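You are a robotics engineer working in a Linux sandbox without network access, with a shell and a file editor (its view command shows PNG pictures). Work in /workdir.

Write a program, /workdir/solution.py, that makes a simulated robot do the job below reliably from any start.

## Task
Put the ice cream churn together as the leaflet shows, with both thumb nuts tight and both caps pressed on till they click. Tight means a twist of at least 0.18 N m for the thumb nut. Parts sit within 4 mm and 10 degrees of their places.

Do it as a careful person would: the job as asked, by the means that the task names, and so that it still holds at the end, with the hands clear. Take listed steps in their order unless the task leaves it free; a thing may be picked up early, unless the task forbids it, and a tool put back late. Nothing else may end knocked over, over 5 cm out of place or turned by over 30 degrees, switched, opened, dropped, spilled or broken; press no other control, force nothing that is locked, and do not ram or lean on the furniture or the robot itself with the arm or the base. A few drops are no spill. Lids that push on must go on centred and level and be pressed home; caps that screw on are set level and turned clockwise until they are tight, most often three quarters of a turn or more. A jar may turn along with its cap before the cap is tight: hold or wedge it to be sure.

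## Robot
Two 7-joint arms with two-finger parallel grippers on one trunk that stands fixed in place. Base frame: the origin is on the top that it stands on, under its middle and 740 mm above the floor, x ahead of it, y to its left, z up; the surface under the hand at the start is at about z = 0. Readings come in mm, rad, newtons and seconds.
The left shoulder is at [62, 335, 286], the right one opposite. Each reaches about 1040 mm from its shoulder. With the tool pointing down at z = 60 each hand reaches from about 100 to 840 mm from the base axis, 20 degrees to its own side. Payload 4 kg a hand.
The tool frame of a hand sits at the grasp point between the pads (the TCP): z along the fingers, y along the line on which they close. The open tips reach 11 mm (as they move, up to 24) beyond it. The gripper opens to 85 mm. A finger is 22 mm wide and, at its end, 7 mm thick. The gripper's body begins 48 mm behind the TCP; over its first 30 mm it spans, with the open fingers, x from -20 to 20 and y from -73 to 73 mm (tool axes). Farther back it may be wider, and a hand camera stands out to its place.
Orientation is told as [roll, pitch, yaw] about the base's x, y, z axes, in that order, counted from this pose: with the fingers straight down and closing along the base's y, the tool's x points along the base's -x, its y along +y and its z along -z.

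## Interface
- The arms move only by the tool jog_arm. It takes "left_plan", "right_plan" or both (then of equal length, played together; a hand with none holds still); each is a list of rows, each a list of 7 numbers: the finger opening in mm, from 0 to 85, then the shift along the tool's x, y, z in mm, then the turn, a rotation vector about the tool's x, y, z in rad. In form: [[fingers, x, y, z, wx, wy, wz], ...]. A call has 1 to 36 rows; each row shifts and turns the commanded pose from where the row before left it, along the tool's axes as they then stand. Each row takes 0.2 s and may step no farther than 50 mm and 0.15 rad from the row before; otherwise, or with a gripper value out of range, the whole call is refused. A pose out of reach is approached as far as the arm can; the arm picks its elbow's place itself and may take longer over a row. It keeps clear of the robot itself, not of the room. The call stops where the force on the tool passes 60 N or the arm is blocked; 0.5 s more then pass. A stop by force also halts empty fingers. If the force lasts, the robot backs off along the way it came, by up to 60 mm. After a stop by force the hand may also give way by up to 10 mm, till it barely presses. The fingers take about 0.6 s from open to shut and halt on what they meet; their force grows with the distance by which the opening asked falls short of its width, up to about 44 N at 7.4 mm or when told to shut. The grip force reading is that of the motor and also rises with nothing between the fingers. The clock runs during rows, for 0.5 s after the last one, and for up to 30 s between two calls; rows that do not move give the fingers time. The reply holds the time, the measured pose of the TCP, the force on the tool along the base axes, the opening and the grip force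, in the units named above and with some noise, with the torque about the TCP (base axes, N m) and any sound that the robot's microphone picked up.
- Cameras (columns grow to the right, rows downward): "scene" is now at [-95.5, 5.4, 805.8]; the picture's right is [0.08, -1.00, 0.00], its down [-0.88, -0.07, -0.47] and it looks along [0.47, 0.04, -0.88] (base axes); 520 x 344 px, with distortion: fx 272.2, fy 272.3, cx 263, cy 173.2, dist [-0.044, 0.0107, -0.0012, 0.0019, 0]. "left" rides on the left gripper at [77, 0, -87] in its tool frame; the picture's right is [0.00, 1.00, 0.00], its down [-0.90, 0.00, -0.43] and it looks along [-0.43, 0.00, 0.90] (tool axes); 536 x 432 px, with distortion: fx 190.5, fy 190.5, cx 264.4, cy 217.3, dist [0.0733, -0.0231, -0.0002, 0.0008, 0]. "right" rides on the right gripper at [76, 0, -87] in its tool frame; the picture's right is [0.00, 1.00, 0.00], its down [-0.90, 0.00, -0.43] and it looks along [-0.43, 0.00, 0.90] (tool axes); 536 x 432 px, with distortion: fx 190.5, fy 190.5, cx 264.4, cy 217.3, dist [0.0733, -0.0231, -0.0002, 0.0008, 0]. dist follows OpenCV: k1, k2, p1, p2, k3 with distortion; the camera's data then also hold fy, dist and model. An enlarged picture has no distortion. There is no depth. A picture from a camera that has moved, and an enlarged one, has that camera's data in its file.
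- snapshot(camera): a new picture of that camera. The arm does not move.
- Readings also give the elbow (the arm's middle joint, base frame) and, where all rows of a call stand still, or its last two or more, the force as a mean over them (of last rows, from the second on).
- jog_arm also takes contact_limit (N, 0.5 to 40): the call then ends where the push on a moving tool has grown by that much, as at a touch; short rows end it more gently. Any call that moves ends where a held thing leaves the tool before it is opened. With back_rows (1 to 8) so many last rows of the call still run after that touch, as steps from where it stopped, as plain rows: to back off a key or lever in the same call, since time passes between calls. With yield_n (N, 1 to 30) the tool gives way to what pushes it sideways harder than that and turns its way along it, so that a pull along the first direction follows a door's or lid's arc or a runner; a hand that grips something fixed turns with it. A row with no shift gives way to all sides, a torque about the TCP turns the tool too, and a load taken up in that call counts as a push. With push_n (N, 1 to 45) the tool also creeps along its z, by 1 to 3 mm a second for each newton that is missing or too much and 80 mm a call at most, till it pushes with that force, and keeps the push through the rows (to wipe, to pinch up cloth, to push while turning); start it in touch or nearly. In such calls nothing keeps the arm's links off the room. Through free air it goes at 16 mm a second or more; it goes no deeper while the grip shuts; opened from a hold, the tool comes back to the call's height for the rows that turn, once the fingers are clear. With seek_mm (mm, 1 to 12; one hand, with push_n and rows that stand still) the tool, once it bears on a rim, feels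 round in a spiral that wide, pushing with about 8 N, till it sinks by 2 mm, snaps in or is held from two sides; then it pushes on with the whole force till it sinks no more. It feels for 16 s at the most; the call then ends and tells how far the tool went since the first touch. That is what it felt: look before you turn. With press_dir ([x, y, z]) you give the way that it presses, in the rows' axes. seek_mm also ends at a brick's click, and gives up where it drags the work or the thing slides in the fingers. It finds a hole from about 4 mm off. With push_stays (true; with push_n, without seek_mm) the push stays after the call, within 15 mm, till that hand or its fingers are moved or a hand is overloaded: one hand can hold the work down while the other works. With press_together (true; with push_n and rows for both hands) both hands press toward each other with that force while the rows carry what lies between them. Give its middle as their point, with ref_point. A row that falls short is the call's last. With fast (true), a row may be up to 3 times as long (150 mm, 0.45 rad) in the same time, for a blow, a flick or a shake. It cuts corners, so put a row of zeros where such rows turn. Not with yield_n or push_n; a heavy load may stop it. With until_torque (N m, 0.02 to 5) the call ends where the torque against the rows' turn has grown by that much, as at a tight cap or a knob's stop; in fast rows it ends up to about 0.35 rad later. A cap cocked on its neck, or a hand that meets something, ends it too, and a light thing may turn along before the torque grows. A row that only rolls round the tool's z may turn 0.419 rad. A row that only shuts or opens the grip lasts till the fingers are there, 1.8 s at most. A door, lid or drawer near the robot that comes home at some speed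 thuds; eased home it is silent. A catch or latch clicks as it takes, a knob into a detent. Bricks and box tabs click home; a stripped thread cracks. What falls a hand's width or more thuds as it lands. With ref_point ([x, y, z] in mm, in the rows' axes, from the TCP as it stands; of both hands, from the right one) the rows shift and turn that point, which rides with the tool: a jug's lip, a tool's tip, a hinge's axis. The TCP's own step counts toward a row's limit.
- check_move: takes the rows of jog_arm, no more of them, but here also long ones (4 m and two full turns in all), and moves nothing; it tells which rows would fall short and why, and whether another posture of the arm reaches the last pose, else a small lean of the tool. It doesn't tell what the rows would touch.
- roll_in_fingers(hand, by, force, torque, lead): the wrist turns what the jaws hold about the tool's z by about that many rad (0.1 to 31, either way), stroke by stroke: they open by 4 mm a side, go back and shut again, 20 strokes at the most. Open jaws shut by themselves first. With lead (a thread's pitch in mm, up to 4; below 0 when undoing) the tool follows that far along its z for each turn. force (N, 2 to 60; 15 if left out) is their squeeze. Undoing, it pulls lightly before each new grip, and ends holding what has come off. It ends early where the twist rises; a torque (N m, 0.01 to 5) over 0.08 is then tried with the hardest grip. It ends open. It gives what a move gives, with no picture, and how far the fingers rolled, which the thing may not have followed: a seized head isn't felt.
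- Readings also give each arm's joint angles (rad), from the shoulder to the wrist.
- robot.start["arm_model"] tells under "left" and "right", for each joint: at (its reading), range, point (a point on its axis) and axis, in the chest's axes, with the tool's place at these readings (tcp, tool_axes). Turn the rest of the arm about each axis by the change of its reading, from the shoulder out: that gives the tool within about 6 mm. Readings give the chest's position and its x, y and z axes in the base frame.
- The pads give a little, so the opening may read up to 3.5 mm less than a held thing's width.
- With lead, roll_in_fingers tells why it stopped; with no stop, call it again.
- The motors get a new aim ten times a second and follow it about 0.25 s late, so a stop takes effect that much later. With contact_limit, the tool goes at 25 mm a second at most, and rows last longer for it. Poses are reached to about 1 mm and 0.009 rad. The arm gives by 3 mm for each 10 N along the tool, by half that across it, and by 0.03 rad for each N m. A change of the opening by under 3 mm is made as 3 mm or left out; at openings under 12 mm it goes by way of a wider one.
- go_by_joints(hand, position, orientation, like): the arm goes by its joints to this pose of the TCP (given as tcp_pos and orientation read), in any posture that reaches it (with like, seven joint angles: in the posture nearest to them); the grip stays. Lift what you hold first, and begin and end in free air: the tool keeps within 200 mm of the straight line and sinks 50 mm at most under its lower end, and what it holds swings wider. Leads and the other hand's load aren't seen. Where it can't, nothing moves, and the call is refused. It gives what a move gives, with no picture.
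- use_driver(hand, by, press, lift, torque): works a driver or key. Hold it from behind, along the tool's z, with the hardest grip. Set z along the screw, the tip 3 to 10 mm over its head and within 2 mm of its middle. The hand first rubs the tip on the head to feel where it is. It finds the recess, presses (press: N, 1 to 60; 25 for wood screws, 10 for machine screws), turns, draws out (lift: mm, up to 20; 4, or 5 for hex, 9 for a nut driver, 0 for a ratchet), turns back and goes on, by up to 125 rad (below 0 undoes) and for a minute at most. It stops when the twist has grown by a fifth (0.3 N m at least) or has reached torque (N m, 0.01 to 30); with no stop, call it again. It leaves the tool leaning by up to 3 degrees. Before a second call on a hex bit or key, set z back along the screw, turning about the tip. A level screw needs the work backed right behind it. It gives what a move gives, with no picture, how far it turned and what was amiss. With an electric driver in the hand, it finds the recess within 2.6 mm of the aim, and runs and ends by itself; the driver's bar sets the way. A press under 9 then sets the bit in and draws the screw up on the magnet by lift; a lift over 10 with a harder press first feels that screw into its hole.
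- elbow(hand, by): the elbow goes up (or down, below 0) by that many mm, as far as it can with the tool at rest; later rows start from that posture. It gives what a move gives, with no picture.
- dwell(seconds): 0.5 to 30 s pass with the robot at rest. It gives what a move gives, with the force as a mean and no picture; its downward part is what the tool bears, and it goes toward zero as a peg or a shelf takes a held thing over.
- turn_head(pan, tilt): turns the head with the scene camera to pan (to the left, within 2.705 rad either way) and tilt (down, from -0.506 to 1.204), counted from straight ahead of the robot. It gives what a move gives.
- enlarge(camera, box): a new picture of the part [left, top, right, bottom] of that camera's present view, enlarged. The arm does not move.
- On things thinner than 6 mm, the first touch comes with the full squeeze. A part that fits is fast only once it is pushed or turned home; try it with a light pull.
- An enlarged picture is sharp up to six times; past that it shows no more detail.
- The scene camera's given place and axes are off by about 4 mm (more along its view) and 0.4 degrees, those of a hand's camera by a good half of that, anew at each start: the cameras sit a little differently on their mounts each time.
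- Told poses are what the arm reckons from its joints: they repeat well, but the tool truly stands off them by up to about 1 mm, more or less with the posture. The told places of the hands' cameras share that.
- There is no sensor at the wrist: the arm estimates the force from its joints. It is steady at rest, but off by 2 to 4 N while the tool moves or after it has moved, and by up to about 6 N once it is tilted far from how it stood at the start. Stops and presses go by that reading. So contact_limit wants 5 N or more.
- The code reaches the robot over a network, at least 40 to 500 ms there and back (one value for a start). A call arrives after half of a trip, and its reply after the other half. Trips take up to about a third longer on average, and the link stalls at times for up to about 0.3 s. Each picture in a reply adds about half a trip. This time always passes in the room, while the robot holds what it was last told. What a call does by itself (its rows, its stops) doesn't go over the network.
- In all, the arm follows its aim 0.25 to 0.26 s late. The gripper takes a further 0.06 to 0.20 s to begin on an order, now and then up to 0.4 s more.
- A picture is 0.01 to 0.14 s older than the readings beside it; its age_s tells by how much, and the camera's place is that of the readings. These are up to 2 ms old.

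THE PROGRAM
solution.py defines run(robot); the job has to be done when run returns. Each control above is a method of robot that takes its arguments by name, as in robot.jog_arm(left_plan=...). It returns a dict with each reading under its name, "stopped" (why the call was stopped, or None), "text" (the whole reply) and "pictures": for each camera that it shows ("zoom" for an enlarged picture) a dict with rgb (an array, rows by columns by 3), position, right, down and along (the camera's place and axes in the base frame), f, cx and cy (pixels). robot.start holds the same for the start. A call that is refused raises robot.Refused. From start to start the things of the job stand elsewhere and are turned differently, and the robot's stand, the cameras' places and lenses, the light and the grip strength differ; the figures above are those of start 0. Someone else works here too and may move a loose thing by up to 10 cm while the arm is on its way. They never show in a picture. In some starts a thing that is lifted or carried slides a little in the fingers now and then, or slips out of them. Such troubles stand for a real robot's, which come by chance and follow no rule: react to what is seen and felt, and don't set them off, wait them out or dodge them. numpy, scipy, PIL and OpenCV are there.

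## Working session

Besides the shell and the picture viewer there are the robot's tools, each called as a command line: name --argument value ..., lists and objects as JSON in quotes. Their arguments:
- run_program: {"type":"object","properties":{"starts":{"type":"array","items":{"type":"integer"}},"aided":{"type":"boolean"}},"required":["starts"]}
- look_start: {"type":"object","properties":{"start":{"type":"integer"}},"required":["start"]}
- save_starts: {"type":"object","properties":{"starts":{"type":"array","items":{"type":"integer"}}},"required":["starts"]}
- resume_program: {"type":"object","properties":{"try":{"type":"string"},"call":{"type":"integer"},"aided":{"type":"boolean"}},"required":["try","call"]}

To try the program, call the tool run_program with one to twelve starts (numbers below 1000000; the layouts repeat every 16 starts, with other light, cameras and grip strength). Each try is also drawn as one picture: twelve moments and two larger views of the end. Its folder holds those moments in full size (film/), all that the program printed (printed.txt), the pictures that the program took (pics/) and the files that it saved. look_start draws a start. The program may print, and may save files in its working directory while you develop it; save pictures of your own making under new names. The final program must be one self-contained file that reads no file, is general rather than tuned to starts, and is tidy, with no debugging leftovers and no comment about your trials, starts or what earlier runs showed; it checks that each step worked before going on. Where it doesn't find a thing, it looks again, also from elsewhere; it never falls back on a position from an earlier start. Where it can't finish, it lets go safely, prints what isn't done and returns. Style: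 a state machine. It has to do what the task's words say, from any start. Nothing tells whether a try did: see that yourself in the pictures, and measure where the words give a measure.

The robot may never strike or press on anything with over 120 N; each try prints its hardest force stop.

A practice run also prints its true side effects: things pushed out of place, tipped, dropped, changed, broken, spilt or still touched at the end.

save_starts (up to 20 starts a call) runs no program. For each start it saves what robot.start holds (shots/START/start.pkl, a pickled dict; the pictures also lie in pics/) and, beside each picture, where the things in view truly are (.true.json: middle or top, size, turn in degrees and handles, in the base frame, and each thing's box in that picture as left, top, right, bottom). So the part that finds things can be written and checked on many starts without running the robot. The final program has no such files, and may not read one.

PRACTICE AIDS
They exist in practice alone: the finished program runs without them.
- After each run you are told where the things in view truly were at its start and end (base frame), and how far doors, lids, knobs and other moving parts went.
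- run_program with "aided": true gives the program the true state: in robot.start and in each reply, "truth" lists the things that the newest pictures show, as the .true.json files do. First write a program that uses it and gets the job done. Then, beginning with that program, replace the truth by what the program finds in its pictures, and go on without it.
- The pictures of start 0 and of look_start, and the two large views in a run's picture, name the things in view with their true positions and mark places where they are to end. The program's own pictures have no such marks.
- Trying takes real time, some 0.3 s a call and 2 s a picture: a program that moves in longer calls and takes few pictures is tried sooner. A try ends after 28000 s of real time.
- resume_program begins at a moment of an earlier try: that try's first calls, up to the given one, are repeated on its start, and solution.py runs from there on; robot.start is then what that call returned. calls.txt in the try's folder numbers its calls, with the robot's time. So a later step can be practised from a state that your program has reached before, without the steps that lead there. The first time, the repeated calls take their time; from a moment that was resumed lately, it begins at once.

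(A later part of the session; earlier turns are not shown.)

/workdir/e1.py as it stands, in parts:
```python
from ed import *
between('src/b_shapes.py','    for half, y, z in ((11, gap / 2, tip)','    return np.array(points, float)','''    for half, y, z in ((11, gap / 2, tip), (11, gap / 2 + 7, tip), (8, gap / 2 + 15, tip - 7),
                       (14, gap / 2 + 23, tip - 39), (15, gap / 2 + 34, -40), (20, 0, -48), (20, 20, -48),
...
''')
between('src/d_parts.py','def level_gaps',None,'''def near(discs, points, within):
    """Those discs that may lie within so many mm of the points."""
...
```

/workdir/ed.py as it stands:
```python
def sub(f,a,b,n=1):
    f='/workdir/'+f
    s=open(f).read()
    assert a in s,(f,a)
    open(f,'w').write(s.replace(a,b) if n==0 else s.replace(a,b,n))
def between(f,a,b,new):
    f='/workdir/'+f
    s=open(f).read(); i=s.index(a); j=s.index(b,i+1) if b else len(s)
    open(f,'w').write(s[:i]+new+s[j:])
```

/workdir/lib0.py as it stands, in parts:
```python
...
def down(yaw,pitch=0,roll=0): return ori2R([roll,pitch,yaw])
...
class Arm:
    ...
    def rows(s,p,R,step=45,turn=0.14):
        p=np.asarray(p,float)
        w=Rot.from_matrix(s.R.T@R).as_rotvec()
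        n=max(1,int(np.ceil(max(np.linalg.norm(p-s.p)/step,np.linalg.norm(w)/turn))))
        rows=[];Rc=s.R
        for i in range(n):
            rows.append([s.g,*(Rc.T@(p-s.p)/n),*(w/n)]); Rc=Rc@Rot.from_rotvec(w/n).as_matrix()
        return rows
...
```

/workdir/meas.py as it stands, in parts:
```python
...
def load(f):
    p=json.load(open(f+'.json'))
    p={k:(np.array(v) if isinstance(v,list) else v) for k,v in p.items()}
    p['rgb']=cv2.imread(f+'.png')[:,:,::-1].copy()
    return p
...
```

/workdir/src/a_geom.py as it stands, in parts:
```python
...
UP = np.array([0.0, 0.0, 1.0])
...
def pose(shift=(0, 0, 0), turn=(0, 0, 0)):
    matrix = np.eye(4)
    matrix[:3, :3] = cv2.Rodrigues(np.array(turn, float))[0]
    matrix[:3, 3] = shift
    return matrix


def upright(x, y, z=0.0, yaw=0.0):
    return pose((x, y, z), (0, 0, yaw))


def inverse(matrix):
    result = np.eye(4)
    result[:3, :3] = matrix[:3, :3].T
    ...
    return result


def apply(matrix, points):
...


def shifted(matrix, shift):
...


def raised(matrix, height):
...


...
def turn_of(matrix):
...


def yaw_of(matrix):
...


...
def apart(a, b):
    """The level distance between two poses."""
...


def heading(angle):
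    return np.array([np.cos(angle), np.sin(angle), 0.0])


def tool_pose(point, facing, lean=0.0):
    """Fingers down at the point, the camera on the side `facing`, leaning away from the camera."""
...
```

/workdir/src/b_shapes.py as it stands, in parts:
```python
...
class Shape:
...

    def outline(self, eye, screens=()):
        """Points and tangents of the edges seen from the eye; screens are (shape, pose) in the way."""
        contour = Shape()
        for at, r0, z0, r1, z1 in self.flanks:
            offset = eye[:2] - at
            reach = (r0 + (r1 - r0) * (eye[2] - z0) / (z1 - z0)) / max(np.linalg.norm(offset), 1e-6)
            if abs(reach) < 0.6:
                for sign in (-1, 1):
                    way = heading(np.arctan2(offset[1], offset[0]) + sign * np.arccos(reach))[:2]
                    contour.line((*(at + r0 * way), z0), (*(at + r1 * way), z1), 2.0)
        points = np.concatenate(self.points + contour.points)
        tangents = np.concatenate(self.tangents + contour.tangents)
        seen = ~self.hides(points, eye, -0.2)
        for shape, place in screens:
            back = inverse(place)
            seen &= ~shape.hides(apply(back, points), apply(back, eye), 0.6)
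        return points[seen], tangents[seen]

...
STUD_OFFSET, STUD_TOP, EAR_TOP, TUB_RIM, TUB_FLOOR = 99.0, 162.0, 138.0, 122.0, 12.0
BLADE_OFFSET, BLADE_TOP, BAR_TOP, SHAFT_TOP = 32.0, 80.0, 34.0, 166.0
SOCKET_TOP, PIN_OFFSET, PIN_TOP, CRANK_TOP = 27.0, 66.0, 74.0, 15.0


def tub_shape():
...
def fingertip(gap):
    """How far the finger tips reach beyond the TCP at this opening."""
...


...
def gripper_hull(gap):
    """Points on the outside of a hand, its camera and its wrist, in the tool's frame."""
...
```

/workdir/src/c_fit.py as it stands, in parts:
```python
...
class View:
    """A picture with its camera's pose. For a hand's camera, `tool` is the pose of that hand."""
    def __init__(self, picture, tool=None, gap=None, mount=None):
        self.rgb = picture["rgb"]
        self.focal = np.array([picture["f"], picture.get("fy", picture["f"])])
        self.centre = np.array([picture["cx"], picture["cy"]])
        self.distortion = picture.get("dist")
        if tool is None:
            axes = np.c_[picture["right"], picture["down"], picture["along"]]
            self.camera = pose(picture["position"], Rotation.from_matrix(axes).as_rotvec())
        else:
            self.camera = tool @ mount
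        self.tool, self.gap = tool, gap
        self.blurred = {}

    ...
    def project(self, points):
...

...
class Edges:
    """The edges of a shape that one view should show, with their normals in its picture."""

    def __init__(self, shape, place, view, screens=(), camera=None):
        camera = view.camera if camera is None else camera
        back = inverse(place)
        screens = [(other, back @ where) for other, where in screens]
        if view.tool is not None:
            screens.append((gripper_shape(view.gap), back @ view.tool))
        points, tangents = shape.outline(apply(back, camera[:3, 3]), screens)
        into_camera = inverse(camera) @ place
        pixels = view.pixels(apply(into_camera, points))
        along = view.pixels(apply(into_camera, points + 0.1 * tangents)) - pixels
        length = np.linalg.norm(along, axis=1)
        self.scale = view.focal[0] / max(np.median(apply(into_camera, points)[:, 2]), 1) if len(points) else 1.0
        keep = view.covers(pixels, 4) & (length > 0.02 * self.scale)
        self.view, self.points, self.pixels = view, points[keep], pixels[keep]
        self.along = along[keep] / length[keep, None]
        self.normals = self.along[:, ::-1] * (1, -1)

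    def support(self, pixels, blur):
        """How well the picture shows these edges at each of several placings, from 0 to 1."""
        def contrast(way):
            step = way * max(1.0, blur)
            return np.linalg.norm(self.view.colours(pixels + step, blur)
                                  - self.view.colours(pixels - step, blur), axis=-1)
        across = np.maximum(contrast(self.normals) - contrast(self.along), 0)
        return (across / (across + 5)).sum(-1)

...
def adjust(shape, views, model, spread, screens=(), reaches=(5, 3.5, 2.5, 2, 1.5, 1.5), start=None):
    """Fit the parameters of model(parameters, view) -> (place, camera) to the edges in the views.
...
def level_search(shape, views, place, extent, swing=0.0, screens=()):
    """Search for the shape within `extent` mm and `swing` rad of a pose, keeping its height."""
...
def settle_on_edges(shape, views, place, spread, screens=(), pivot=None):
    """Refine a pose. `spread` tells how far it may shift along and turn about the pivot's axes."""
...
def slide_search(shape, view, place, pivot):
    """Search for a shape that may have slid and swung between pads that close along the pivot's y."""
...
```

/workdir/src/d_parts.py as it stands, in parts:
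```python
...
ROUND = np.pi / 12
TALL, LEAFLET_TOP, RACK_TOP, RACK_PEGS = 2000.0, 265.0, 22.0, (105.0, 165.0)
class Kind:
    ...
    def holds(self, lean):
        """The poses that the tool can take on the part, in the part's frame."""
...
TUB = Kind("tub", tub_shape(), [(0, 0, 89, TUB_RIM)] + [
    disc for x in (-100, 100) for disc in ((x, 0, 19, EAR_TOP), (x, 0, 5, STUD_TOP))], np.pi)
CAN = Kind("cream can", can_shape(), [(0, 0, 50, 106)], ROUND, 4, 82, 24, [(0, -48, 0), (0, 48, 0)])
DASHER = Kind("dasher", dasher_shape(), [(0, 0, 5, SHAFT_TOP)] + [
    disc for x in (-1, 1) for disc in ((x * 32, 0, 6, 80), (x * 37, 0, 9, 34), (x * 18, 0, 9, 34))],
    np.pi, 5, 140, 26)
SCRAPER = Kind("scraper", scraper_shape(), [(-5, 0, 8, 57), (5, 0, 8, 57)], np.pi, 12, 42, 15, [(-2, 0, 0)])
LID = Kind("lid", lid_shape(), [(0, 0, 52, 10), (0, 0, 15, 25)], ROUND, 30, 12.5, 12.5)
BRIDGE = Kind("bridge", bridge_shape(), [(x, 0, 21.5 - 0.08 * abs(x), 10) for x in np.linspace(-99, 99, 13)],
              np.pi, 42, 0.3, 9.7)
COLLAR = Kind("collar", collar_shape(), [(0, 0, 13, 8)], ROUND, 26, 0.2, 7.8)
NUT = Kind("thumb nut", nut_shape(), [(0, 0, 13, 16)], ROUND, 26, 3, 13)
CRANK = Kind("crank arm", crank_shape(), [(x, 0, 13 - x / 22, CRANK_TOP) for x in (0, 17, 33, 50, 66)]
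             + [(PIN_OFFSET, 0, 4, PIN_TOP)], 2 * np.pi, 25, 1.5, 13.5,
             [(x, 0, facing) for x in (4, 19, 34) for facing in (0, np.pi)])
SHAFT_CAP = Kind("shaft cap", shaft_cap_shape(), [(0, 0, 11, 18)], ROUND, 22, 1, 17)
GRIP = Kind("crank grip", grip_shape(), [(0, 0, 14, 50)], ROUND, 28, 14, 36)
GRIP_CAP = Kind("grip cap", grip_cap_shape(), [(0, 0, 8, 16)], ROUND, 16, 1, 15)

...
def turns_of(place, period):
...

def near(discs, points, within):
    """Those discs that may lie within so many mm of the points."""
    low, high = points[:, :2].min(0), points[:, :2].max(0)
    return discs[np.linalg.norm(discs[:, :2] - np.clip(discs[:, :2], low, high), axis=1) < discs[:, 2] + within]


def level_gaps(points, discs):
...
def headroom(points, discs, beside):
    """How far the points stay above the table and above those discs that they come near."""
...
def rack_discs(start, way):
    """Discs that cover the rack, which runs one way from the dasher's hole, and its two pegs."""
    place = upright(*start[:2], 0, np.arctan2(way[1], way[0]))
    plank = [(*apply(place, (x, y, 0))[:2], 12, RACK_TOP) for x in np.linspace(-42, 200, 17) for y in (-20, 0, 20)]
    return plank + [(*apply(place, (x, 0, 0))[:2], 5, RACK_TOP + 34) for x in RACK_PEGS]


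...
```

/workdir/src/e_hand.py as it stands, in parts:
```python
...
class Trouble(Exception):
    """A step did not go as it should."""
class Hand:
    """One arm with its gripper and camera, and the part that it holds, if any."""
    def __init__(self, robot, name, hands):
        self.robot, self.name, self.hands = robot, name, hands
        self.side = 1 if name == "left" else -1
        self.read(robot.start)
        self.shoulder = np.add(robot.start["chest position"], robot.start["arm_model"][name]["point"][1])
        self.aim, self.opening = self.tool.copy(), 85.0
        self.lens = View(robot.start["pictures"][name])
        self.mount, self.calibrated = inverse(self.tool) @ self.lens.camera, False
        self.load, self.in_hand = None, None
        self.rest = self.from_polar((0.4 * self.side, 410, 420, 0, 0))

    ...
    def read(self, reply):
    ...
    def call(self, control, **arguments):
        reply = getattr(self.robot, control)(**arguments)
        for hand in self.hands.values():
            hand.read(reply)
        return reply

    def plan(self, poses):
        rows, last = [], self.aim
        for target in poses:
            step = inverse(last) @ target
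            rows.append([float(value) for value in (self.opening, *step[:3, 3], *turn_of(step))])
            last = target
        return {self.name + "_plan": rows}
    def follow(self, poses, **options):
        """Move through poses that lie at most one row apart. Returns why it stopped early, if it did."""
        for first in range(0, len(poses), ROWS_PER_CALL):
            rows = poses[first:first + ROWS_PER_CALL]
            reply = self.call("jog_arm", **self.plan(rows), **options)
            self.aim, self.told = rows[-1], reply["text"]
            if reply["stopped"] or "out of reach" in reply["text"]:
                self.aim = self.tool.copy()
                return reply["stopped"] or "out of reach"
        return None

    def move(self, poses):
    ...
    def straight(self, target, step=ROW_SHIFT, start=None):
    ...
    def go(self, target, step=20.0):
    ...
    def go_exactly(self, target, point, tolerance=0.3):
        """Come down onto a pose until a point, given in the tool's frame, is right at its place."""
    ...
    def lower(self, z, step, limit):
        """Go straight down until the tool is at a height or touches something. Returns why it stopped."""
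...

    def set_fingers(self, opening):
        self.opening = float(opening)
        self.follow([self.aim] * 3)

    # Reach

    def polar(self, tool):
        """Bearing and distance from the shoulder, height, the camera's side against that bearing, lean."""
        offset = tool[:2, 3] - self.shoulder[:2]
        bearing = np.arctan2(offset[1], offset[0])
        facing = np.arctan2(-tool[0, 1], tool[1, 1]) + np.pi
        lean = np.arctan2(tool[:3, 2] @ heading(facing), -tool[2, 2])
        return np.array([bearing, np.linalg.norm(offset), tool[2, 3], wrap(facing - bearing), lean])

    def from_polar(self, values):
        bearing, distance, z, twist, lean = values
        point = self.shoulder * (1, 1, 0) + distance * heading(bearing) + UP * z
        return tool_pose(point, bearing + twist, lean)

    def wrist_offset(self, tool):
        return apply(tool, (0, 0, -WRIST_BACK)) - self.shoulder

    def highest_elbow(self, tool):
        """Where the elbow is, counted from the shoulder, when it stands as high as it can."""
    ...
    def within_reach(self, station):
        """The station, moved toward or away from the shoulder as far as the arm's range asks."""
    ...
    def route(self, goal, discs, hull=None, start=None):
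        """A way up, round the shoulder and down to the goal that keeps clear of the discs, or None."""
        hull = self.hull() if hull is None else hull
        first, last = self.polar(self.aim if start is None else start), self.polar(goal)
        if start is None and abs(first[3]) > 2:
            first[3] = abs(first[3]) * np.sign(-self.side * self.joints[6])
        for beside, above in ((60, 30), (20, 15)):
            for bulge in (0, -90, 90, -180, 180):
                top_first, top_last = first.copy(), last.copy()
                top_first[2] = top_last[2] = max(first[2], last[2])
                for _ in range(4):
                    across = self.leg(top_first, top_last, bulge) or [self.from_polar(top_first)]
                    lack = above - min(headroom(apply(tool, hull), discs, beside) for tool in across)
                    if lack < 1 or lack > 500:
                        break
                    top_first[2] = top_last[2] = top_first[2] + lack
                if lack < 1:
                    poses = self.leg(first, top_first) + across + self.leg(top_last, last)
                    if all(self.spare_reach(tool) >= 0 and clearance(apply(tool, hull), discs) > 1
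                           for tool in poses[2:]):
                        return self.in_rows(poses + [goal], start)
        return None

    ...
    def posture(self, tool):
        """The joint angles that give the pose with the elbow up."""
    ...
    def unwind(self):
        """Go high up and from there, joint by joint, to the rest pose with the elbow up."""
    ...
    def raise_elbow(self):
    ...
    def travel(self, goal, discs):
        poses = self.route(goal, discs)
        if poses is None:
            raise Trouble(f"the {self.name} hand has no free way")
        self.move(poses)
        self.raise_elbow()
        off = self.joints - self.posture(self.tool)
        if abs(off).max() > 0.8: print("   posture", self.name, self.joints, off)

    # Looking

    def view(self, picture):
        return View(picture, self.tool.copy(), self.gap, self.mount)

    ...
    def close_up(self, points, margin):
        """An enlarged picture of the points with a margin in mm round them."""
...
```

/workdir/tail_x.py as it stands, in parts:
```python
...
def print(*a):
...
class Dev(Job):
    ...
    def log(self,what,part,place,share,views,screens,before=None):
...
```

```bash
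cd /workdir; python3 - <<'EOF'
from ed import *
sub('src/d_parts.py','ROUND, 22, 1, 17)','ROUND, 22, 0.5, 17.5)')
sub('src/d_parts.py','ROUND, 16, 1, 15)','ROUND, 16, 0.4, 15.6)')
sub('src/d_parts.py','RACK_TOP + 34','RACK_TOP + 46')
sub('src/e_hand.py','''        self.load, self.in_hand = None, None
''','''        self.load, self.in_hand, self.heard_click = None, None, False
''')
sub('src/e_hand.py','''            hand.read(reply)
        return reply
''','''            hand.read(reply)
        self.heard_click |= "snap" in reply["text"] or "click" in reply["text"]
        return reply

    def grips(self):
        """Whether the fingers are as far apart as the part that they should hold is wide."""
        width = self.load.kind.width
        return max(width - 4, width / 2) < self.gap < width + 3
''')
sub('src/e_hand.py','''            self.aim, self.told = rows[-1], reply["text"]
            if reply["stopped"] or "out of reach" in reply["text"]:
                self.aim = self.tool.copy()
                return reply["stopped"] or "out of reach"
        return None
''','''            stop = reply["stopped"] or ("out of reach" if "out of reach" in reply["text"] else None)
            self.aim = self.tool.copy() if stop else rows[-1]
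            if self.load and ("left the tool" in reply["text"] or not self.grips()):
                raise Trouble(f"the {self.load.kind.name} slipped out of the {self.name} hand")
            if stop:
                return stop
        return None
''')
sub('src/e_hand.py','''    def set_fingers(self, opening):
        self.opening = float(opening)
        self.follow([self.aim] * 3)
''','''    def set_fingers(self, opening):
        self.opening = float(opening)
        self.follow([self.aim] * 3)

    def bring(self, place):
        """Bring the held part exactly to a pose."""
        self.go_exactly(place @ inverse(self.in_hand), self.in_hand[:3, 3])

    def load_place(self):
        return self.tool @ self.in_hand

    def let_go(self):
        """Open the fingers a little and draw them up, clear of the part."""
        kind, self.load = self.load.kind, None
        self.set_fingers(kind.width + 10)
        self.go(raised(self.aim, kind.depth + 38), 10)

    def roll(self, by, force, torque):
        """Turn what lies between the fingers clockwise. Returns how far, and whether it turned hard."""
        reply = self.call("roll_in_fingers", hand=self.name, by=by, force=force, torque=torque, lead=THREAD_PITCH)
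        self.aim, self.opening = self.tool.copy(), float(self.gap)
        return reply["fingers rolled"], "twist" in reply["text"] or "too hard" in reply["text"]
''')
sub('src/e_hand.py','''        for beside, above in ((60, 30), (20, 15)):''','''        for beside, above in ((100, 30), (60, 30), (20, 15)):''')
sub('src/e_hand.py','''        self.raise_elbow()
        off = self.joints - self.posture(self.tool)
        if abs(off).max() > 0.8: print("   posture", self.name, self.joints, off)
''','''        self.raise_elbow()

    def rise(self, discs):
        """Go straight up until the hand and its load are above what lies under them."""
        self.aim = self.tool.copy()
        lack = 20 - headroom(apply(self.tool, self.hull()), discs, 1)
        self.go(raised(self.aim, float(np.clip(lack, 15, 170))), 10)
''')
sub('src/b_shapes.py','''SOCKET_TOP, PIN_OFFSET, PIN_TOP, CRANK_TOP = 27.0, 66.0, 74.0, 15.0
''','''SOCKET_TOP, PIN_OFFSET, PIN_TOP, CRANK_TOP = 27.0, 66.0, 74.0, 15.0
THREAD_PITCH, THREAD_LENGTH = 1.0, 6.0
''')
sub('src/c_fit.py','''        if tool is None:
            axes''','''        self.picture = picture
        if tool is None:
            axes''')
sub('src/c_fit.py','''    def support(self, pixels, blur):''','''    def blur_at(self, place, mark, radius):
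        """How many mm a mark on the shape can shift unnoticed, going by the edges near it."""
        close = np.linalg.norm(self.points - mark, axis=1) < radius
        points = apply(place, self.points[close])
        rates = np.array([((self.view.project(points + way) - self.pixels[close]) * self.normals[close]).sum(1)
                          for way in np.eye(3)[:2]])
        return 1 / np.sqrt(np.linalg.eigvalsh(rates @ rates.T)[0] + 0.01)

    def support(self, pixels, blur):''')
EOF
cat > src/g_job.py <<'EOF'
# ---------------------------------------------------------------------------------- the job

class Step:
    """One part to be fitted.

    It goes onto the point `mouth` of its support and sinks `depth` from there until it rests.
    Its seat is the same after a turn by `period`. `marks` are the points of the support that
    are looked at to find the mouth.
    """

    def __init__(self, kind, support, mouth, depth, period, marks=None):
        self.kind, self.support, self.mouth, self.depth = kind, support, np.array(mouth, float), depth
        self.period, self.marks = period, np.array(marks or [mouth], float)


STUDS = [(STUD_OFFSET, 0, STUD_TOP), (-STUD_OFFSET, 0, STUD_TOP)]
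BLADES = [(BLADE_OFFSET, 0, BLADE_TOP), (-BLADE_OFFSET, 0, BLADE_TOP)]
TANG, PIN = (0, 0, SHAFT_TOP), (PIN_OFFSET, 0, PIN_TOP)
STEPS = [
    Step(CAN, TUB, (0, 0, 33), 33 - TUB_FLOOR, np.pi, STUDS),
    Step(DASHER, CAN, (0, 0, SOCKET_TOP), 23, np.pi),
    Step(SCRAPER, DASHER, BLADES[0], BLADE_TOP - BAR_TOP, np.pi),
    Step(SCRAPER, DASHER, BLADES[1], BLADE_TOP - BAR_TOP, np.pi),
    Step(LID, DASHER, TANG, 71, ROUND),
    Step(BRIDGE, TUB, (0, 0, STUD_TOP), STUD_TOP - EAR_TOP, np.pi, STUDS),
    Step(COLLAR, DASHER, TANG, 34, ROUND),
    Step(NUT, TUB, STUDS[0], 14 - THREAD_LENGTH, ROUND),
    Step(NUT, TUB, STUDS[1], 14 - THREAD_LENGTH, ROUND),
    Step(CRANK, DASHER, TANG, 26, np.pi),
    Step(SHAFT_CAP, DASHER, TANG, 10, ROUND),
    Step(GRIP, CRANK, PIN, PIN_TOP - CRANK_TOP, ROUND),
    Step(GRIP_CAP, CRANK, PIN, 9, ROUND),
]
LEANS = (0.0, 0.2, -0.2, 0.4, -0.4, 0.6, -0.6)
LEAN_EFFORT, GOOD_FIT, MOST_SETBACKS = 10.0, 0.35, 12
RETRY_SHIFTS = [(0, 0, 0), (0, 0, 0)] + [size * heading(k * np.pi / 2 + size) for size in (1.5, 3) for k in range(4)]


class Plan:
    """One way to take a part, and then either the turn of its seat or a spot to set it down on."""

    def __init__(self, effort, hand, part, hold, grasp, turn=None, spot=None):
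        self.effort, self.hand, self.part, self.hold, self.grasp = effort, hand, part, hold, grasp
        self.turn, self.spot = turn, spot


class Job:
    """The state machine. Each state is a method that returns the next one."""

    def __init__(self, robot):
        self.robot, self.hands = robot, {}
        for name in ("left", "right"):
            self.hands[name] = Hand(robot, name, self.hands)
        self.fixtures = [(0, 0, 57, 110), (-10, 0, 38, TALL)]
        self.fixtures += [(*hand.shoulder[:2], 49, TALL) for hand in self.hands.values()]
        self.parts, self.ground, self.steps = [], [], list(STEPS)
        self.hand = self.plan = self.missing = None
        self.setbacks = self.tries = 0

    def run(self):
        state = self.survey
        while state:
            try:
                state = state()
            except (Trouble, self.robot.Refused) as trouble:
                print(f"Setback: {trouble}.")
                self.setbacks += 1
                state = self.recover if self.setbacks <= MOST_SETBACKS else self.give_up

    # What is known

    @property
    def step(self):
        return self.steps[0]

    def the(self, kind):
        return next(part for part in self.parts if part.kind is kind)

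    def discs(self, *left_out):
        held = [hand.load for hand in self.hands.values()]
        return np.concatenate([self.fixtures] + [part.discs() for part in self.parts
                                                 if part not in left_out and part not in held])

    def screens(self, part):
        """The fitted parts that may hide this one."""
        return [(other.kind.shape, other.place) for other in self.parts
                if other is not part and other.fitted and part.fitted]

    def seat(self):
        """Where the part of this step is to come to rest."""
        step, support = self.step, self.the(self.step.support)
        yaw = yaw_of((self.the(TUB) if step.support is CAN else support).place)
        return upright(*(apply(support.place, step.mouth) - UP * step.depth), yaw)

    # Measuring

    def locate(self, hand, part, extent, marks=None):
        """Measure a part that lies within `extent` mm of where it was. Returns whether it is there."""
        kind, screens = part.kind, self.screens(part)
        if hand.load:
            screens.append((hand.load.kind.shape, hand.load_place()))
        if marks is None:
            views = [hand.close_up(apply(part.place, kind.corners), extent + 4)]
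        else:
            views = [hand.close_up(apply(part.place, [mark, mark - 26 * UP]), extent + 16) for mark in marks]
        swing = 0 if kind.period == ROUND else min(0.012 * extent, 0.3)
        place = level_search(kind.shape, views, part.place, extent, swing, screens)
        spread = (1, 1, 0.1, 1e-4, 1e-4, 1e-4 if kind.period == ROUND else 0.03)
        place, share = settle_on_edges(kind.shape, views, place, spread, screens)
        self.log("locate", part, place, share, views, screens)
        if share >= GOOD_FIT:
            part.place = place
        return share >= GOOD_FIT

    def measure_load(self, hand, may_have_slid=True):
        """Measure how the part lies in the fingers. Returns how far from where it was thought to be."""
        kind, place = hand.load.kind, hand.load_place()
        view = hand.close_up(apply(place, kind.corners), 8)
        pivot = hand.tool @ pose((0, 0, fingertip(kind.width) - kind.depth / 2))
        spread = (1, 0.3, 1, 0.004, 0.03, 0.02 if kind in (BRIDGE, CRANK) else 0.003)
        found, share = settle_on_edges(kind.shape, [view], place, spread, pivot=pivot)
        if may_have_slid:
            slid = slide_search(kind.shape, view, place, pivot)
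            slid, slid_share = settle_on_edges(kind.shape, [view], slid, spread, pivot=pivot)
            if slid_share > 1.25 * share + 0.03:
                print("  SLID", share, slid_share)
                found, share = slid, slid_share
        self.log("held", hand.load, found, share, [view], (), place)
        hand.in_hand = inverse(hand.tool) @ found
        return np.linalg.norm(found[:3, 3] - place[:3, 3])

    def calibrate(self, hand):
        """Find how the hand's camera truly sits, by viewing the tub's ears from four sides."""
        tub, views, marks = self.the(TUB), [], []
        for twist in np.array([2.2, 0.75, -0.75, -2.2]) * (1 if hand.polar(hand.aim)[3] > 0 else -1):
            station = hand.within_reach(np.r_[hand.polar(tub.place)[:2], 290, twist, 0])
            hand.travel(hand.from_polar(station), self.discs())
            for x in (STUD_OFFSET, -STUD_OFFSET):
                view = hand.close_up(apply(tub.place, [(x, 0, EAR_TOP), (x, 0, STUD_TOP)]), 30)
                place = level_search(TUB.shape, [view], tub.place, 12)
                views.append(view)
                marks.append((view, (x, 0, EAR_TOP), view.project(apply(place, (x, 0, EAR_TOP)))))

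        def model(values, view):
            return (tub.place @ upright(values[0], values[1], 0, values[2]),
                    view.camera @ pose(values[3:6], values[6:]))

        def misses(values):
            pixels = [view.pixels(apply(inverse(model(values, view)[1]) @ model(values, view)[0], point)) - pixel
                      for view, point, pixel in marks]
            return np.r_[np.ravel(pixels) / 3, values / spread]

        spread = np.array([10, 10, 0.05, 3, 3, 3, 0.005, 0.005, 0.005])
        start = least_squares(misses, np.zeros(9), x_scale=spread, loss="soft_l1").x
        values, share = adjust(TUB.shape, views, model, spread, start=start)
        print("calibrated", hand.name, start.round(3), values.round(3), share)
        if share < 0.5:
            self.missing = tub
            raise Trouble("the tub's ears were not seen clearly")
        tub.place = model(values, views[0])[0]
        hand.mount, hand.calibrated = hand.mount @ pose(values[3:6], values[6:]), True

    # Planning

    @staticmethod
    def hover(grasp, kind):
        """The tool's pose over a grasp from which the part is measured."""
        return raised(grasp, max(kind.depth + 38, 85 - kind.tips))

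    def easiest_grasp(self, hand, part, place, hold):
        """(effort, grasp) of the easiest turn of a hold on the part at this place."""
        hull, discs = gripper_hull(part.kind.opening), self.discs(part)
        ways = []
        for turned in turns_of(place, part.kind.period):
            grasp = turned @ hold
            missed = sum(other is hand and apart(tool, grasp) < 30 and angle_between(tool, grasp) < 0.5
                         for other, tool in part.misses)
            ways.append((hand.effort([grasp, self.hover(grasp, part.kind)], hull, discs) + 4 * missed, grasp))
        return min(ways, key=lambda way: way[0])

    def easiest_turn(self, hand, hold):
        """(effort, turn) of the easiest turn of the seat with this hold."""
        step, seat, discs = self.step, self.seat(), self.discs()
        entered = np.hypot(*(discs[:, :2] - seat[:2, 3]).T) < discs[:, 2] - 10
        discs = discs[(discs[:, 3] > seat[2, 3] + step.kind.tips + 3) & ~entered]
        lift, hull = max(step.depth, TUB_RIM - seat[2, 3]) + 40, gripper_hull(step.kind.opening)
        ways = [(hand.effort([seat @ turn @ hold, raised(seat @ turn @ hold, lift)], hull, discs), turn)
                for turn in turns_of(np.eye(4), step.period)]
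        return min(ways, key=lambda way: way[0])

    def direct_plan(self, part, place, leans):
        """The easiest way to take the part from a place straight to its seat."""
        best = Plan(np.inf, *[None] * 4)
        for lean in leans:
            if LEAN_EFFORT * abs(lean) > best.effort:
                break
            for hand in self.hands.values():
                for hold in part.kind.holds(lean):
                    taking, grasp = self.easiest_grasp(hand, part, place, hold)
                    fitting, turn = self.easiest_turn(hand, hold) if taking < np.inf else (np.inf, None)
                    effort = taking + fitting + LEAN_EFFORT * abs(lean) + 0.5 * (hand is not self.hand)
                    if effort < best.effort:
                        best = Plan(effort, hand, part, hold, grasp, turn=turn)
        return best

    def free_spots(self, part):
        """Points among the places where parts were found that have room all round, roomiest first."""
        outline = cv2.convexHull(np.array(self.ground, np.float32))
        low, high = outline.min((0, 1)), outline.max((0, 1))
        points = np.array([(x, y, 0) for x in np.arange(low[0], high[0], 30) for y in np.arange(low[1], high[1], 30)
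                           if cv2.pointPolygonTest(outline, (float(x), float(y)), False) >= 0])
        room = level_gaps(points, self.discs(part)).min(1) - np.linalg.norm(part.kind.hull, axis=1).max()
        return points[np.argsort(-room)[:(room > 20).sum()]]

    def relay_plan(self, part):
        """The easiest way to move the part to a spot from which it can go straight to its seat."""
        spots, best = [], Plan(np.inf, *[None] * 4)
        for point in self.free_spots(part):
            if len(spots) < 16 and all(np.linalg.norm(point - spot[:3, 3]) > 50 for _, spot in spots):
                for yaw in np.arange(0, part.kind.period - 0.01, np.pi / 3):
                    spots.append((self.direct_plan(part, upright(*point, yaw), (0,)).effort, upright(*point, yaw)))
                spots = [spot for spot in spots if spot[0] < np.inf]
        for lean in LEANS:
            for hand in self.hands.values():
                for hold in part.kind.holds(lean):
                    taking, grasp = self.easiest_grasp(hand, part, part.place, hold)
                    for onward, spot in spots:
                        effort = taking + onward + LEAN_EFFORT * abs(lean)
                        if effort < best.effort:
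                            setting, tool = self.easiest_grasp(hand, part, spot, hold)
                            if effort + setting < best.effort:
                                best = Plan(effort + setting, hand, part, hold, grasp, spot=tool @ inverse(hold))
        return best

    def over(self, place):
        """The held part's pose above a place from which it can go straight down."""
        hull = apply(place @ inverse(self.hand.in_hand), self.hand.hull())
        return raised(place, max(self.step.depth + 10, 10 - headroom(hull, self.discs(), 1)))

    def viewpoint(self, hand, base, support, marks):
        """A pose of the tool near the base from which its camera sees the marks past the held part."""
        hull, discs, screens = hand.hull(), self.discs(), self.screens(support)
        facing, options = hand.polar(base)[0] + hand.polar(base)[3], []
        for height in (0, 35, 70):
            for forward in (-80, -60, -40, -20, 0, 30):
                for sideways in (-85, -55, -35, 0, 35, 55, 85):
                    shift = forward * -heading(facing) + sideways * heading(facing + np.pi / 2) + height * UP
                    tool = shifted(base, shift)
                    edges = Edges(support.kind.shape, support.place,
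                                  View(hand.lens.picture, tool, hand.gap + 2, hand.mount),
                                  screens + [(hand.load.kind.shape, tool @ hand.in_hand)], margin=3)
                    blur = max(edges.blur_at(support.place, mark, 31) for mark in marks)
                    options.append((blur + np.linalg.norm(shift) / 1000, shift))
        for _, shift in sorted(options, key=lambda option: option[0]):
            if hand.effort([shifted(base, share * shift) for share in (1, 0.7, 0.35)], hull, discs) < 12:
                print("  viewpoint", (base[:3, :3].T @ shift).round(), round(_, 3))
                return shifted(base, shift)
        return base

    def take_over(self, hand):
        """Let this hand work and the other one rest."""
        for other in self.hands.values():
            if other is not hand:
                other.go_to_rest(self.discs())
        self.hand = hand

    # States

    def prepare(self):
        """Measure both hands' cameras while the tub's ears are still bare."""
        for hand in self.hands.values():
            if not hand.calibrated:
                self.take_over(hand)
                self.calibrate(hand)
        return self.choose

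    def choose(self):
        """Choose the part, the hand and the hold for the next step."""
        if not self.steps:
            return self.finish
        kind = self.step.kind
        parts = [part for part in self.parts if part.kind is kind and not part.fitted]
        leans = LEANS[:1] if kind in (CAN, SCRAPER, NUT) else LEANS
        plans = [self.direct_plan(part, part.place, leans) for part in parts]
        if kind is not DASHER and min(plan.effort for plan in plans) > 16:
            plans += [self.relay_plan(part) for part in parts]
        self.plan = min(plans, key=lambda plan: plan.effort)
        if self.plan.effort == np.inf:
            print(f"No hand can take the {kind.name}.")
            return self.give_up
        self.log_plan()
        self.take_over(self.plan.hand)
        return self.approach

    def approach(self):
        """Go over the part and measure where it lies now."""
        hand, part, grasp = self.hand, self.plan.part, self.plan.grasp
        part.misses.append((hand, grasp))
        if hand.is_wound_up():
            hand.go_to_rest(self.discs())
            hand.unwind()
        hand.opening, before = part.kind.opening, part.place
        hand.travel(self.hover(grasp, part.kind), self.discs())
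        if not self.locate(hand, part, 15):
            self.missing = part
            part.misses.pop()
            return self.search
        if apart(before, part.place) > 3 or angle_between(before, part.place) > 0.1:
            part.misses.pop()
            return self.choose
        return self.take

    def take(self):
        """Go down, look once more, close the fingers and lift the part."""
        hand, part, hold, kind = self.hand, self.plan.part, self.plan.hold, self.plan.part.kind
        turn = min(turns_of(np.eye(4), kind.period),
                   key=lambda turn: angle_between(part.place @ turn @ hold, self.plan.grasp))
        ready = raised(part.place @ turn @ hold, kind.depth + 12)
        if hand.follow(hand.straight(ready, 5), contact_limit=8) or not self.locate(hand, part, 3):
            self.missing = part
            raise Trouble(f"the {kind.name} is no longer where it was")
        grasp = part.place @ turn @ hold
        hand.go_exactly(raised(grasp, kind.depth + 8), (0, 0, 20), 0.5)
        if hand.lower(grasp[2, 3], 4, 7) and hand.tool[2, 3] > grasp[2, 3] + 2.5:
            raise Trouble(f"the fingers met something at the {kind.name}")
        hand.set_fingers(0)
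        print("gap", hand.gap, "force", hand.force, "tool", (hand.tool - grasp)[:3, 3])
        hand.load, hand.heard_click = part, False
        hand.in_hand = between_pads(inverse(hand.tool) @ part.place @ turn, hold)
        if not hand.grips():
            hand.load, self.missing = None, part
            hand.set_fingers(kind.opening)
            raise Trouble(f"the fingers did not close on the {kind.name}")
        self.measure_load(hand, may_have_slid=False)
        hand.go(raised(hand.aim, 50), 8)
        part.misses.pop()
        return self.carry if self.plan.spot is None else self.set_down

    def set_down(self):
        """Put the held part on the planned spot of the table."""
        hand, spot = self.hand, self.plan.spot
        hand.travel(raised(spot, 60) @ inverse(hand.in_hand), self.discs())
        self.measure_load(hand)
        hand.go(raised(spot, 20) @ inverse(hand.in_hand), 10)
        hand.lower(hand.tool[2, 3] - hand.load_place()[2, 3] - 4, 2, 7)
        hand.load.place = upright(*hand.load_place()[:2, 3], 0, yaw_of(hand.load_place()))
        hand.let_go()
        return self.choose

    def carry(self):
        """Bring the part near its seat and measure the seat."""
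        hand, step = self.hand, self.step
        support = self.the(step.support)
        base = raised(self.over(self.seat() @ self.plan.turn), 10) @ inverse(hand.in_hand)
        hand.travel(self.viewpoint(hand, base, support, step.marks), self.discs())
        if not self.locate(hand, support, 6, step.marks):
            self.missing = support
            raise Trouble(f"the {support.kind.name} is not where it was")
        self.measure_load(hand)
        return self.insert

    def insert(self):
        """Lower the part onto its seat."""
        hand, step, part = self.hand, self.step, self.plan.part
        seat = shifted(self.seat() @ self.plan.turn, RETRY_SHIFTS[self.tries])
        over, entry = self.over(seat), raised(seat, step.depth + 10)
        hand.go(raised(over, 10) @ inverse(hand.in_hand))
        hand.bring(over)
        if over[2, 3] > entry[2, 3] + 5:
            if hand.lower(hand.tool[2, 3] + entry[2, 3] - over[2, 3] + 4, 5, 8):
                return self.retry
            hand.bring(entry)
        if self.measure_load(hand) > 0.5:
            hand.bring(entry)
        for limit in (7, 12):
            touched = hand.lower(hand.tool[2, 3] + seat[2, 3] - hand.load_place()[2, 3] - 6, 2, limit)
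            hand.follow([hand.aim] * 2)
            if hand.load_place()[2, 3] > seat[2, 3] + 3:
                self.measure_load(hand)
            print("  down", bool(touched), "off seat", (hand.load_place() - seat)[:3, 3].round(1), "force", hand.force)
            if touched and hand.load_place()[2, 3] < seat[2, 3] + 3:
                part.place, part.fitted = self.seat() @ self.plan.turn, True
                return self.screw if step.kind is NUT else self.release
        return self.retry

    def retry(self):
        """Lift a part that did not go in, to measure again."""
        print(f"The {self.step.kind.name} did not go in.")
        self.tries += 1
        self.hand.rise(self.discs())
        return self.carry if self.tries < len(RETRY_SHIFTS) else self.give_up

    def release(self):
        self.hand.let_go()
        return self.press if self.step.kind in (SHAFT_CAP, GRIP_CAP) else self.inspect

    def screw(self):
        """Run the nut down its thread and tighten it."""
        hand, nut = self.hand, self.plan.part
        start, hand.load, rolled = nut.place, None, 0.0
        full = THREAD_LENGTH / THREAD_PITCH * 2 * np.pi

        def roll(by, force, torque):
            nut.place = raised(start, -THREAD_LENGTH * min(rolled / full, 1))
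            hand.go(shifted(hand.aim, (nut.place @ self.plan.hold - hand.aim)[:3, 3]))
            return hand.roll(by, force, torque)

        hand.set_fingers(NUT.opening)
        while rolled < 1.3 * full:
            turned, hard = roll(15.0, 20, 0.25)
            rolled += max(turned, 1.0)
            print("  roll", turned, hard)
            if hard:
                break
        for _ in range(2):
            print("  tighten", roll(2.0, 60, 0.33))
        hand.go(raised(hand.aim, NUT.depth + 38), 10)
        return self.inspect

    def press(self):
        """Press the cap with shut fingers, harder and harder, until it clicks."""
        hand, cap = self.hand, self.plan.part
        top = apply(cap.place, UP * (cap.kind.height + fingertip(0)))
        facing = hand.polar(hand.aim)[0] + hand.polar(hand.aim)[3]
        tool = tool_pose(top, facing)
        if not hand.heard_click:
            hand.set_fingers(0)
            hand.go(raised(tool, 30))
            hand.go_exactly(raised(tool, 10), (0, 0, 20), 0.5)
            hand.lower(tool[2, 3] - 6, 2, 6)
        for force in (10, 18, 26, 34, 40, 45):
            if not hand.heard_click:
                hand.follow([hand.aim] * 8, push_n=force, push_stays=True)
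                print("  press", force, hand.force, hand.tool[:3, 3] - top, hand.heard_click)
        hand.aim = hand.tool.copy()
        hand.opening = cap.kind.opening if hand.tool[2, 3] > top[2] + 20 else 0.0
        hand.go(raised(tool, 40), 6)
        if not hand.heard_click:
            self.tries += 1
            return self.press if self.tries < 3 else self.give_up
        return self.inspect

    def inspect(self):
        """See that the part sits where it should."""
        hand, part = self.hand, self.plan.part
        hand.set_fingers(max(hand.opening, 30))
        view, screens = hand.close_up(apply(part.place, part.kind.corners), 10), self.screens(part)
        place = level_search(part.kind.shape, [view], part.place, 3, 0, screens)
        place, share = settle_on_edges(part.kind.shape, [view], place, (0.7, 0.7, 1.5, 0.015, 0.015, 0.01), screens)
        self.log("seated", part, place, share, [view], screens)
        self.steps.pop(0)
        self.tries = 0
        return self.choose

    def recover(self):
        """Get clear after a setback and work out how to go on."""
        hand = self.hand
        if hand is None:
            return self.survey
        if hand.load and not hand.grips():
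            self.missing, hand.load.place, hand.load = hand.load, hand.load_place(), None
        hand.rise(self.discs())
        if self.missing:
            return self.search
        if hand.load:
            return self.carry if self.plan.spot is None else self.set_down
        return self.prepare

    def give_up(self):
        """Put down what is held and say what is not done."""
        print("Not done: " + ", ".join(step.kind.name for step in self.steps) + ".")
        self.steps = []

    def finish(self):
        for hand in self.hands.values():
            hand.go_to_rest(self.discs())
        print("The churn is put together.")
EOF
python3 - <<'EOF'
import sys; sys.path.insert(0,'/workdir')
from ed import *
sub('src/a_geom.py','''def heading(angle):''','''def angle_between(a, b):
    return np.linalg.norm(turn_of(inverse(a) @ b))


def heading(angle):''')
sub('src/d_parts.py','''def near(discs''','''def between_pads(in_hand, hold):
    """A part's pose in the tool's frame, once the closing fingers have centred and squared it."""
    centred = inverse(hold)
    centred[[0, 2], 3] = in_hand[[0, 2], 3]
    return centred


def near(discs''')
sub('src/e_hand.py','''    def rise(self, discs):''','''    def go_to_rest(self, discs):
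        if np.linalg.norm((self.aim - self.rest)[:3, 3]) > 5:
            self.travel(self.rest, discs)

    def is_wound_up(self):
        return abs(self.joints[2]) > 1.5

    def rise(self, discs):''')
sub('src/b_shapes.py','''    def outline(self, eye, screens=()):
        """Points and tangents of the edges seen from the eye; screens are (shape, pose) in the way."""''','''    def outline(self, eye, screens=(), margin=0.6):
        """Points and tangents of the edges seen from the eye; screens are (shape, pose) in the way."""''')
sub('src/b_shapes.py','apply(back, eye), 0.6)','apply(back, eye), margin)')
sub('src/c_fit.py','def __init__(self, shape, place, view, screens=(), camera=None):','def __init__(self, shape, place, view, screens=(), camera=None, margin=0.6):')
sub('src/c_fit.py','camera[:3, 3]), screens)','camera[:3, 3]), screens, margin)')
EOF
grep -n "def hides" -A 18 src/b_shapes.py | head -30
```

```text
89:    def hides(self, points, eye, margin):
90-        """Which of the lines from the points to the eye pass through one of the solids."""
91-        hidden = np.zeros(len(points), bool)
92-        for normals, offsets in self.solids:
93-            room = offsets + margin - points @ normals.T
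94-            rate = (eye - points) @ normals.T
95-            crossing = room / np.where(np.abs(rate) < 1e-9, 1e-9, rate)
96-            leave = np.where(rate > -1e-9, crossing, 1.0).min(1)
97-            enter = np.where(rate <= -1e-9, crossing, 0.0).max(1)
98-            hidden |= np.maximum(enter, 0.0) < np.minimum(leave, 1.0)
99-        for inner, outer, height in self.walls:
100-            share = (height - points[:, 2:]) / np.maximum(eye[2] - points[:, 2:], 1e-6)
101-            at_rim = np.linalg.norm((points + share * (eye - points))[:, :2], axis=1)
102-            inside = np.linalg.norm(points[:, :2], axis=1) < inner
103-            hidden |= (points[:, 2] < height - 1) & np.where(inside, at_rim > inner - 1, at_rim < outer + 1)
104-        return hidden
105-
106-
107-STUD_OFFSET, STUD_TOP, EAR_TOP, TUB_RIM, TUB_FLOOR = 99.0, 162.0, 138.0, 122.0, 12.0
```

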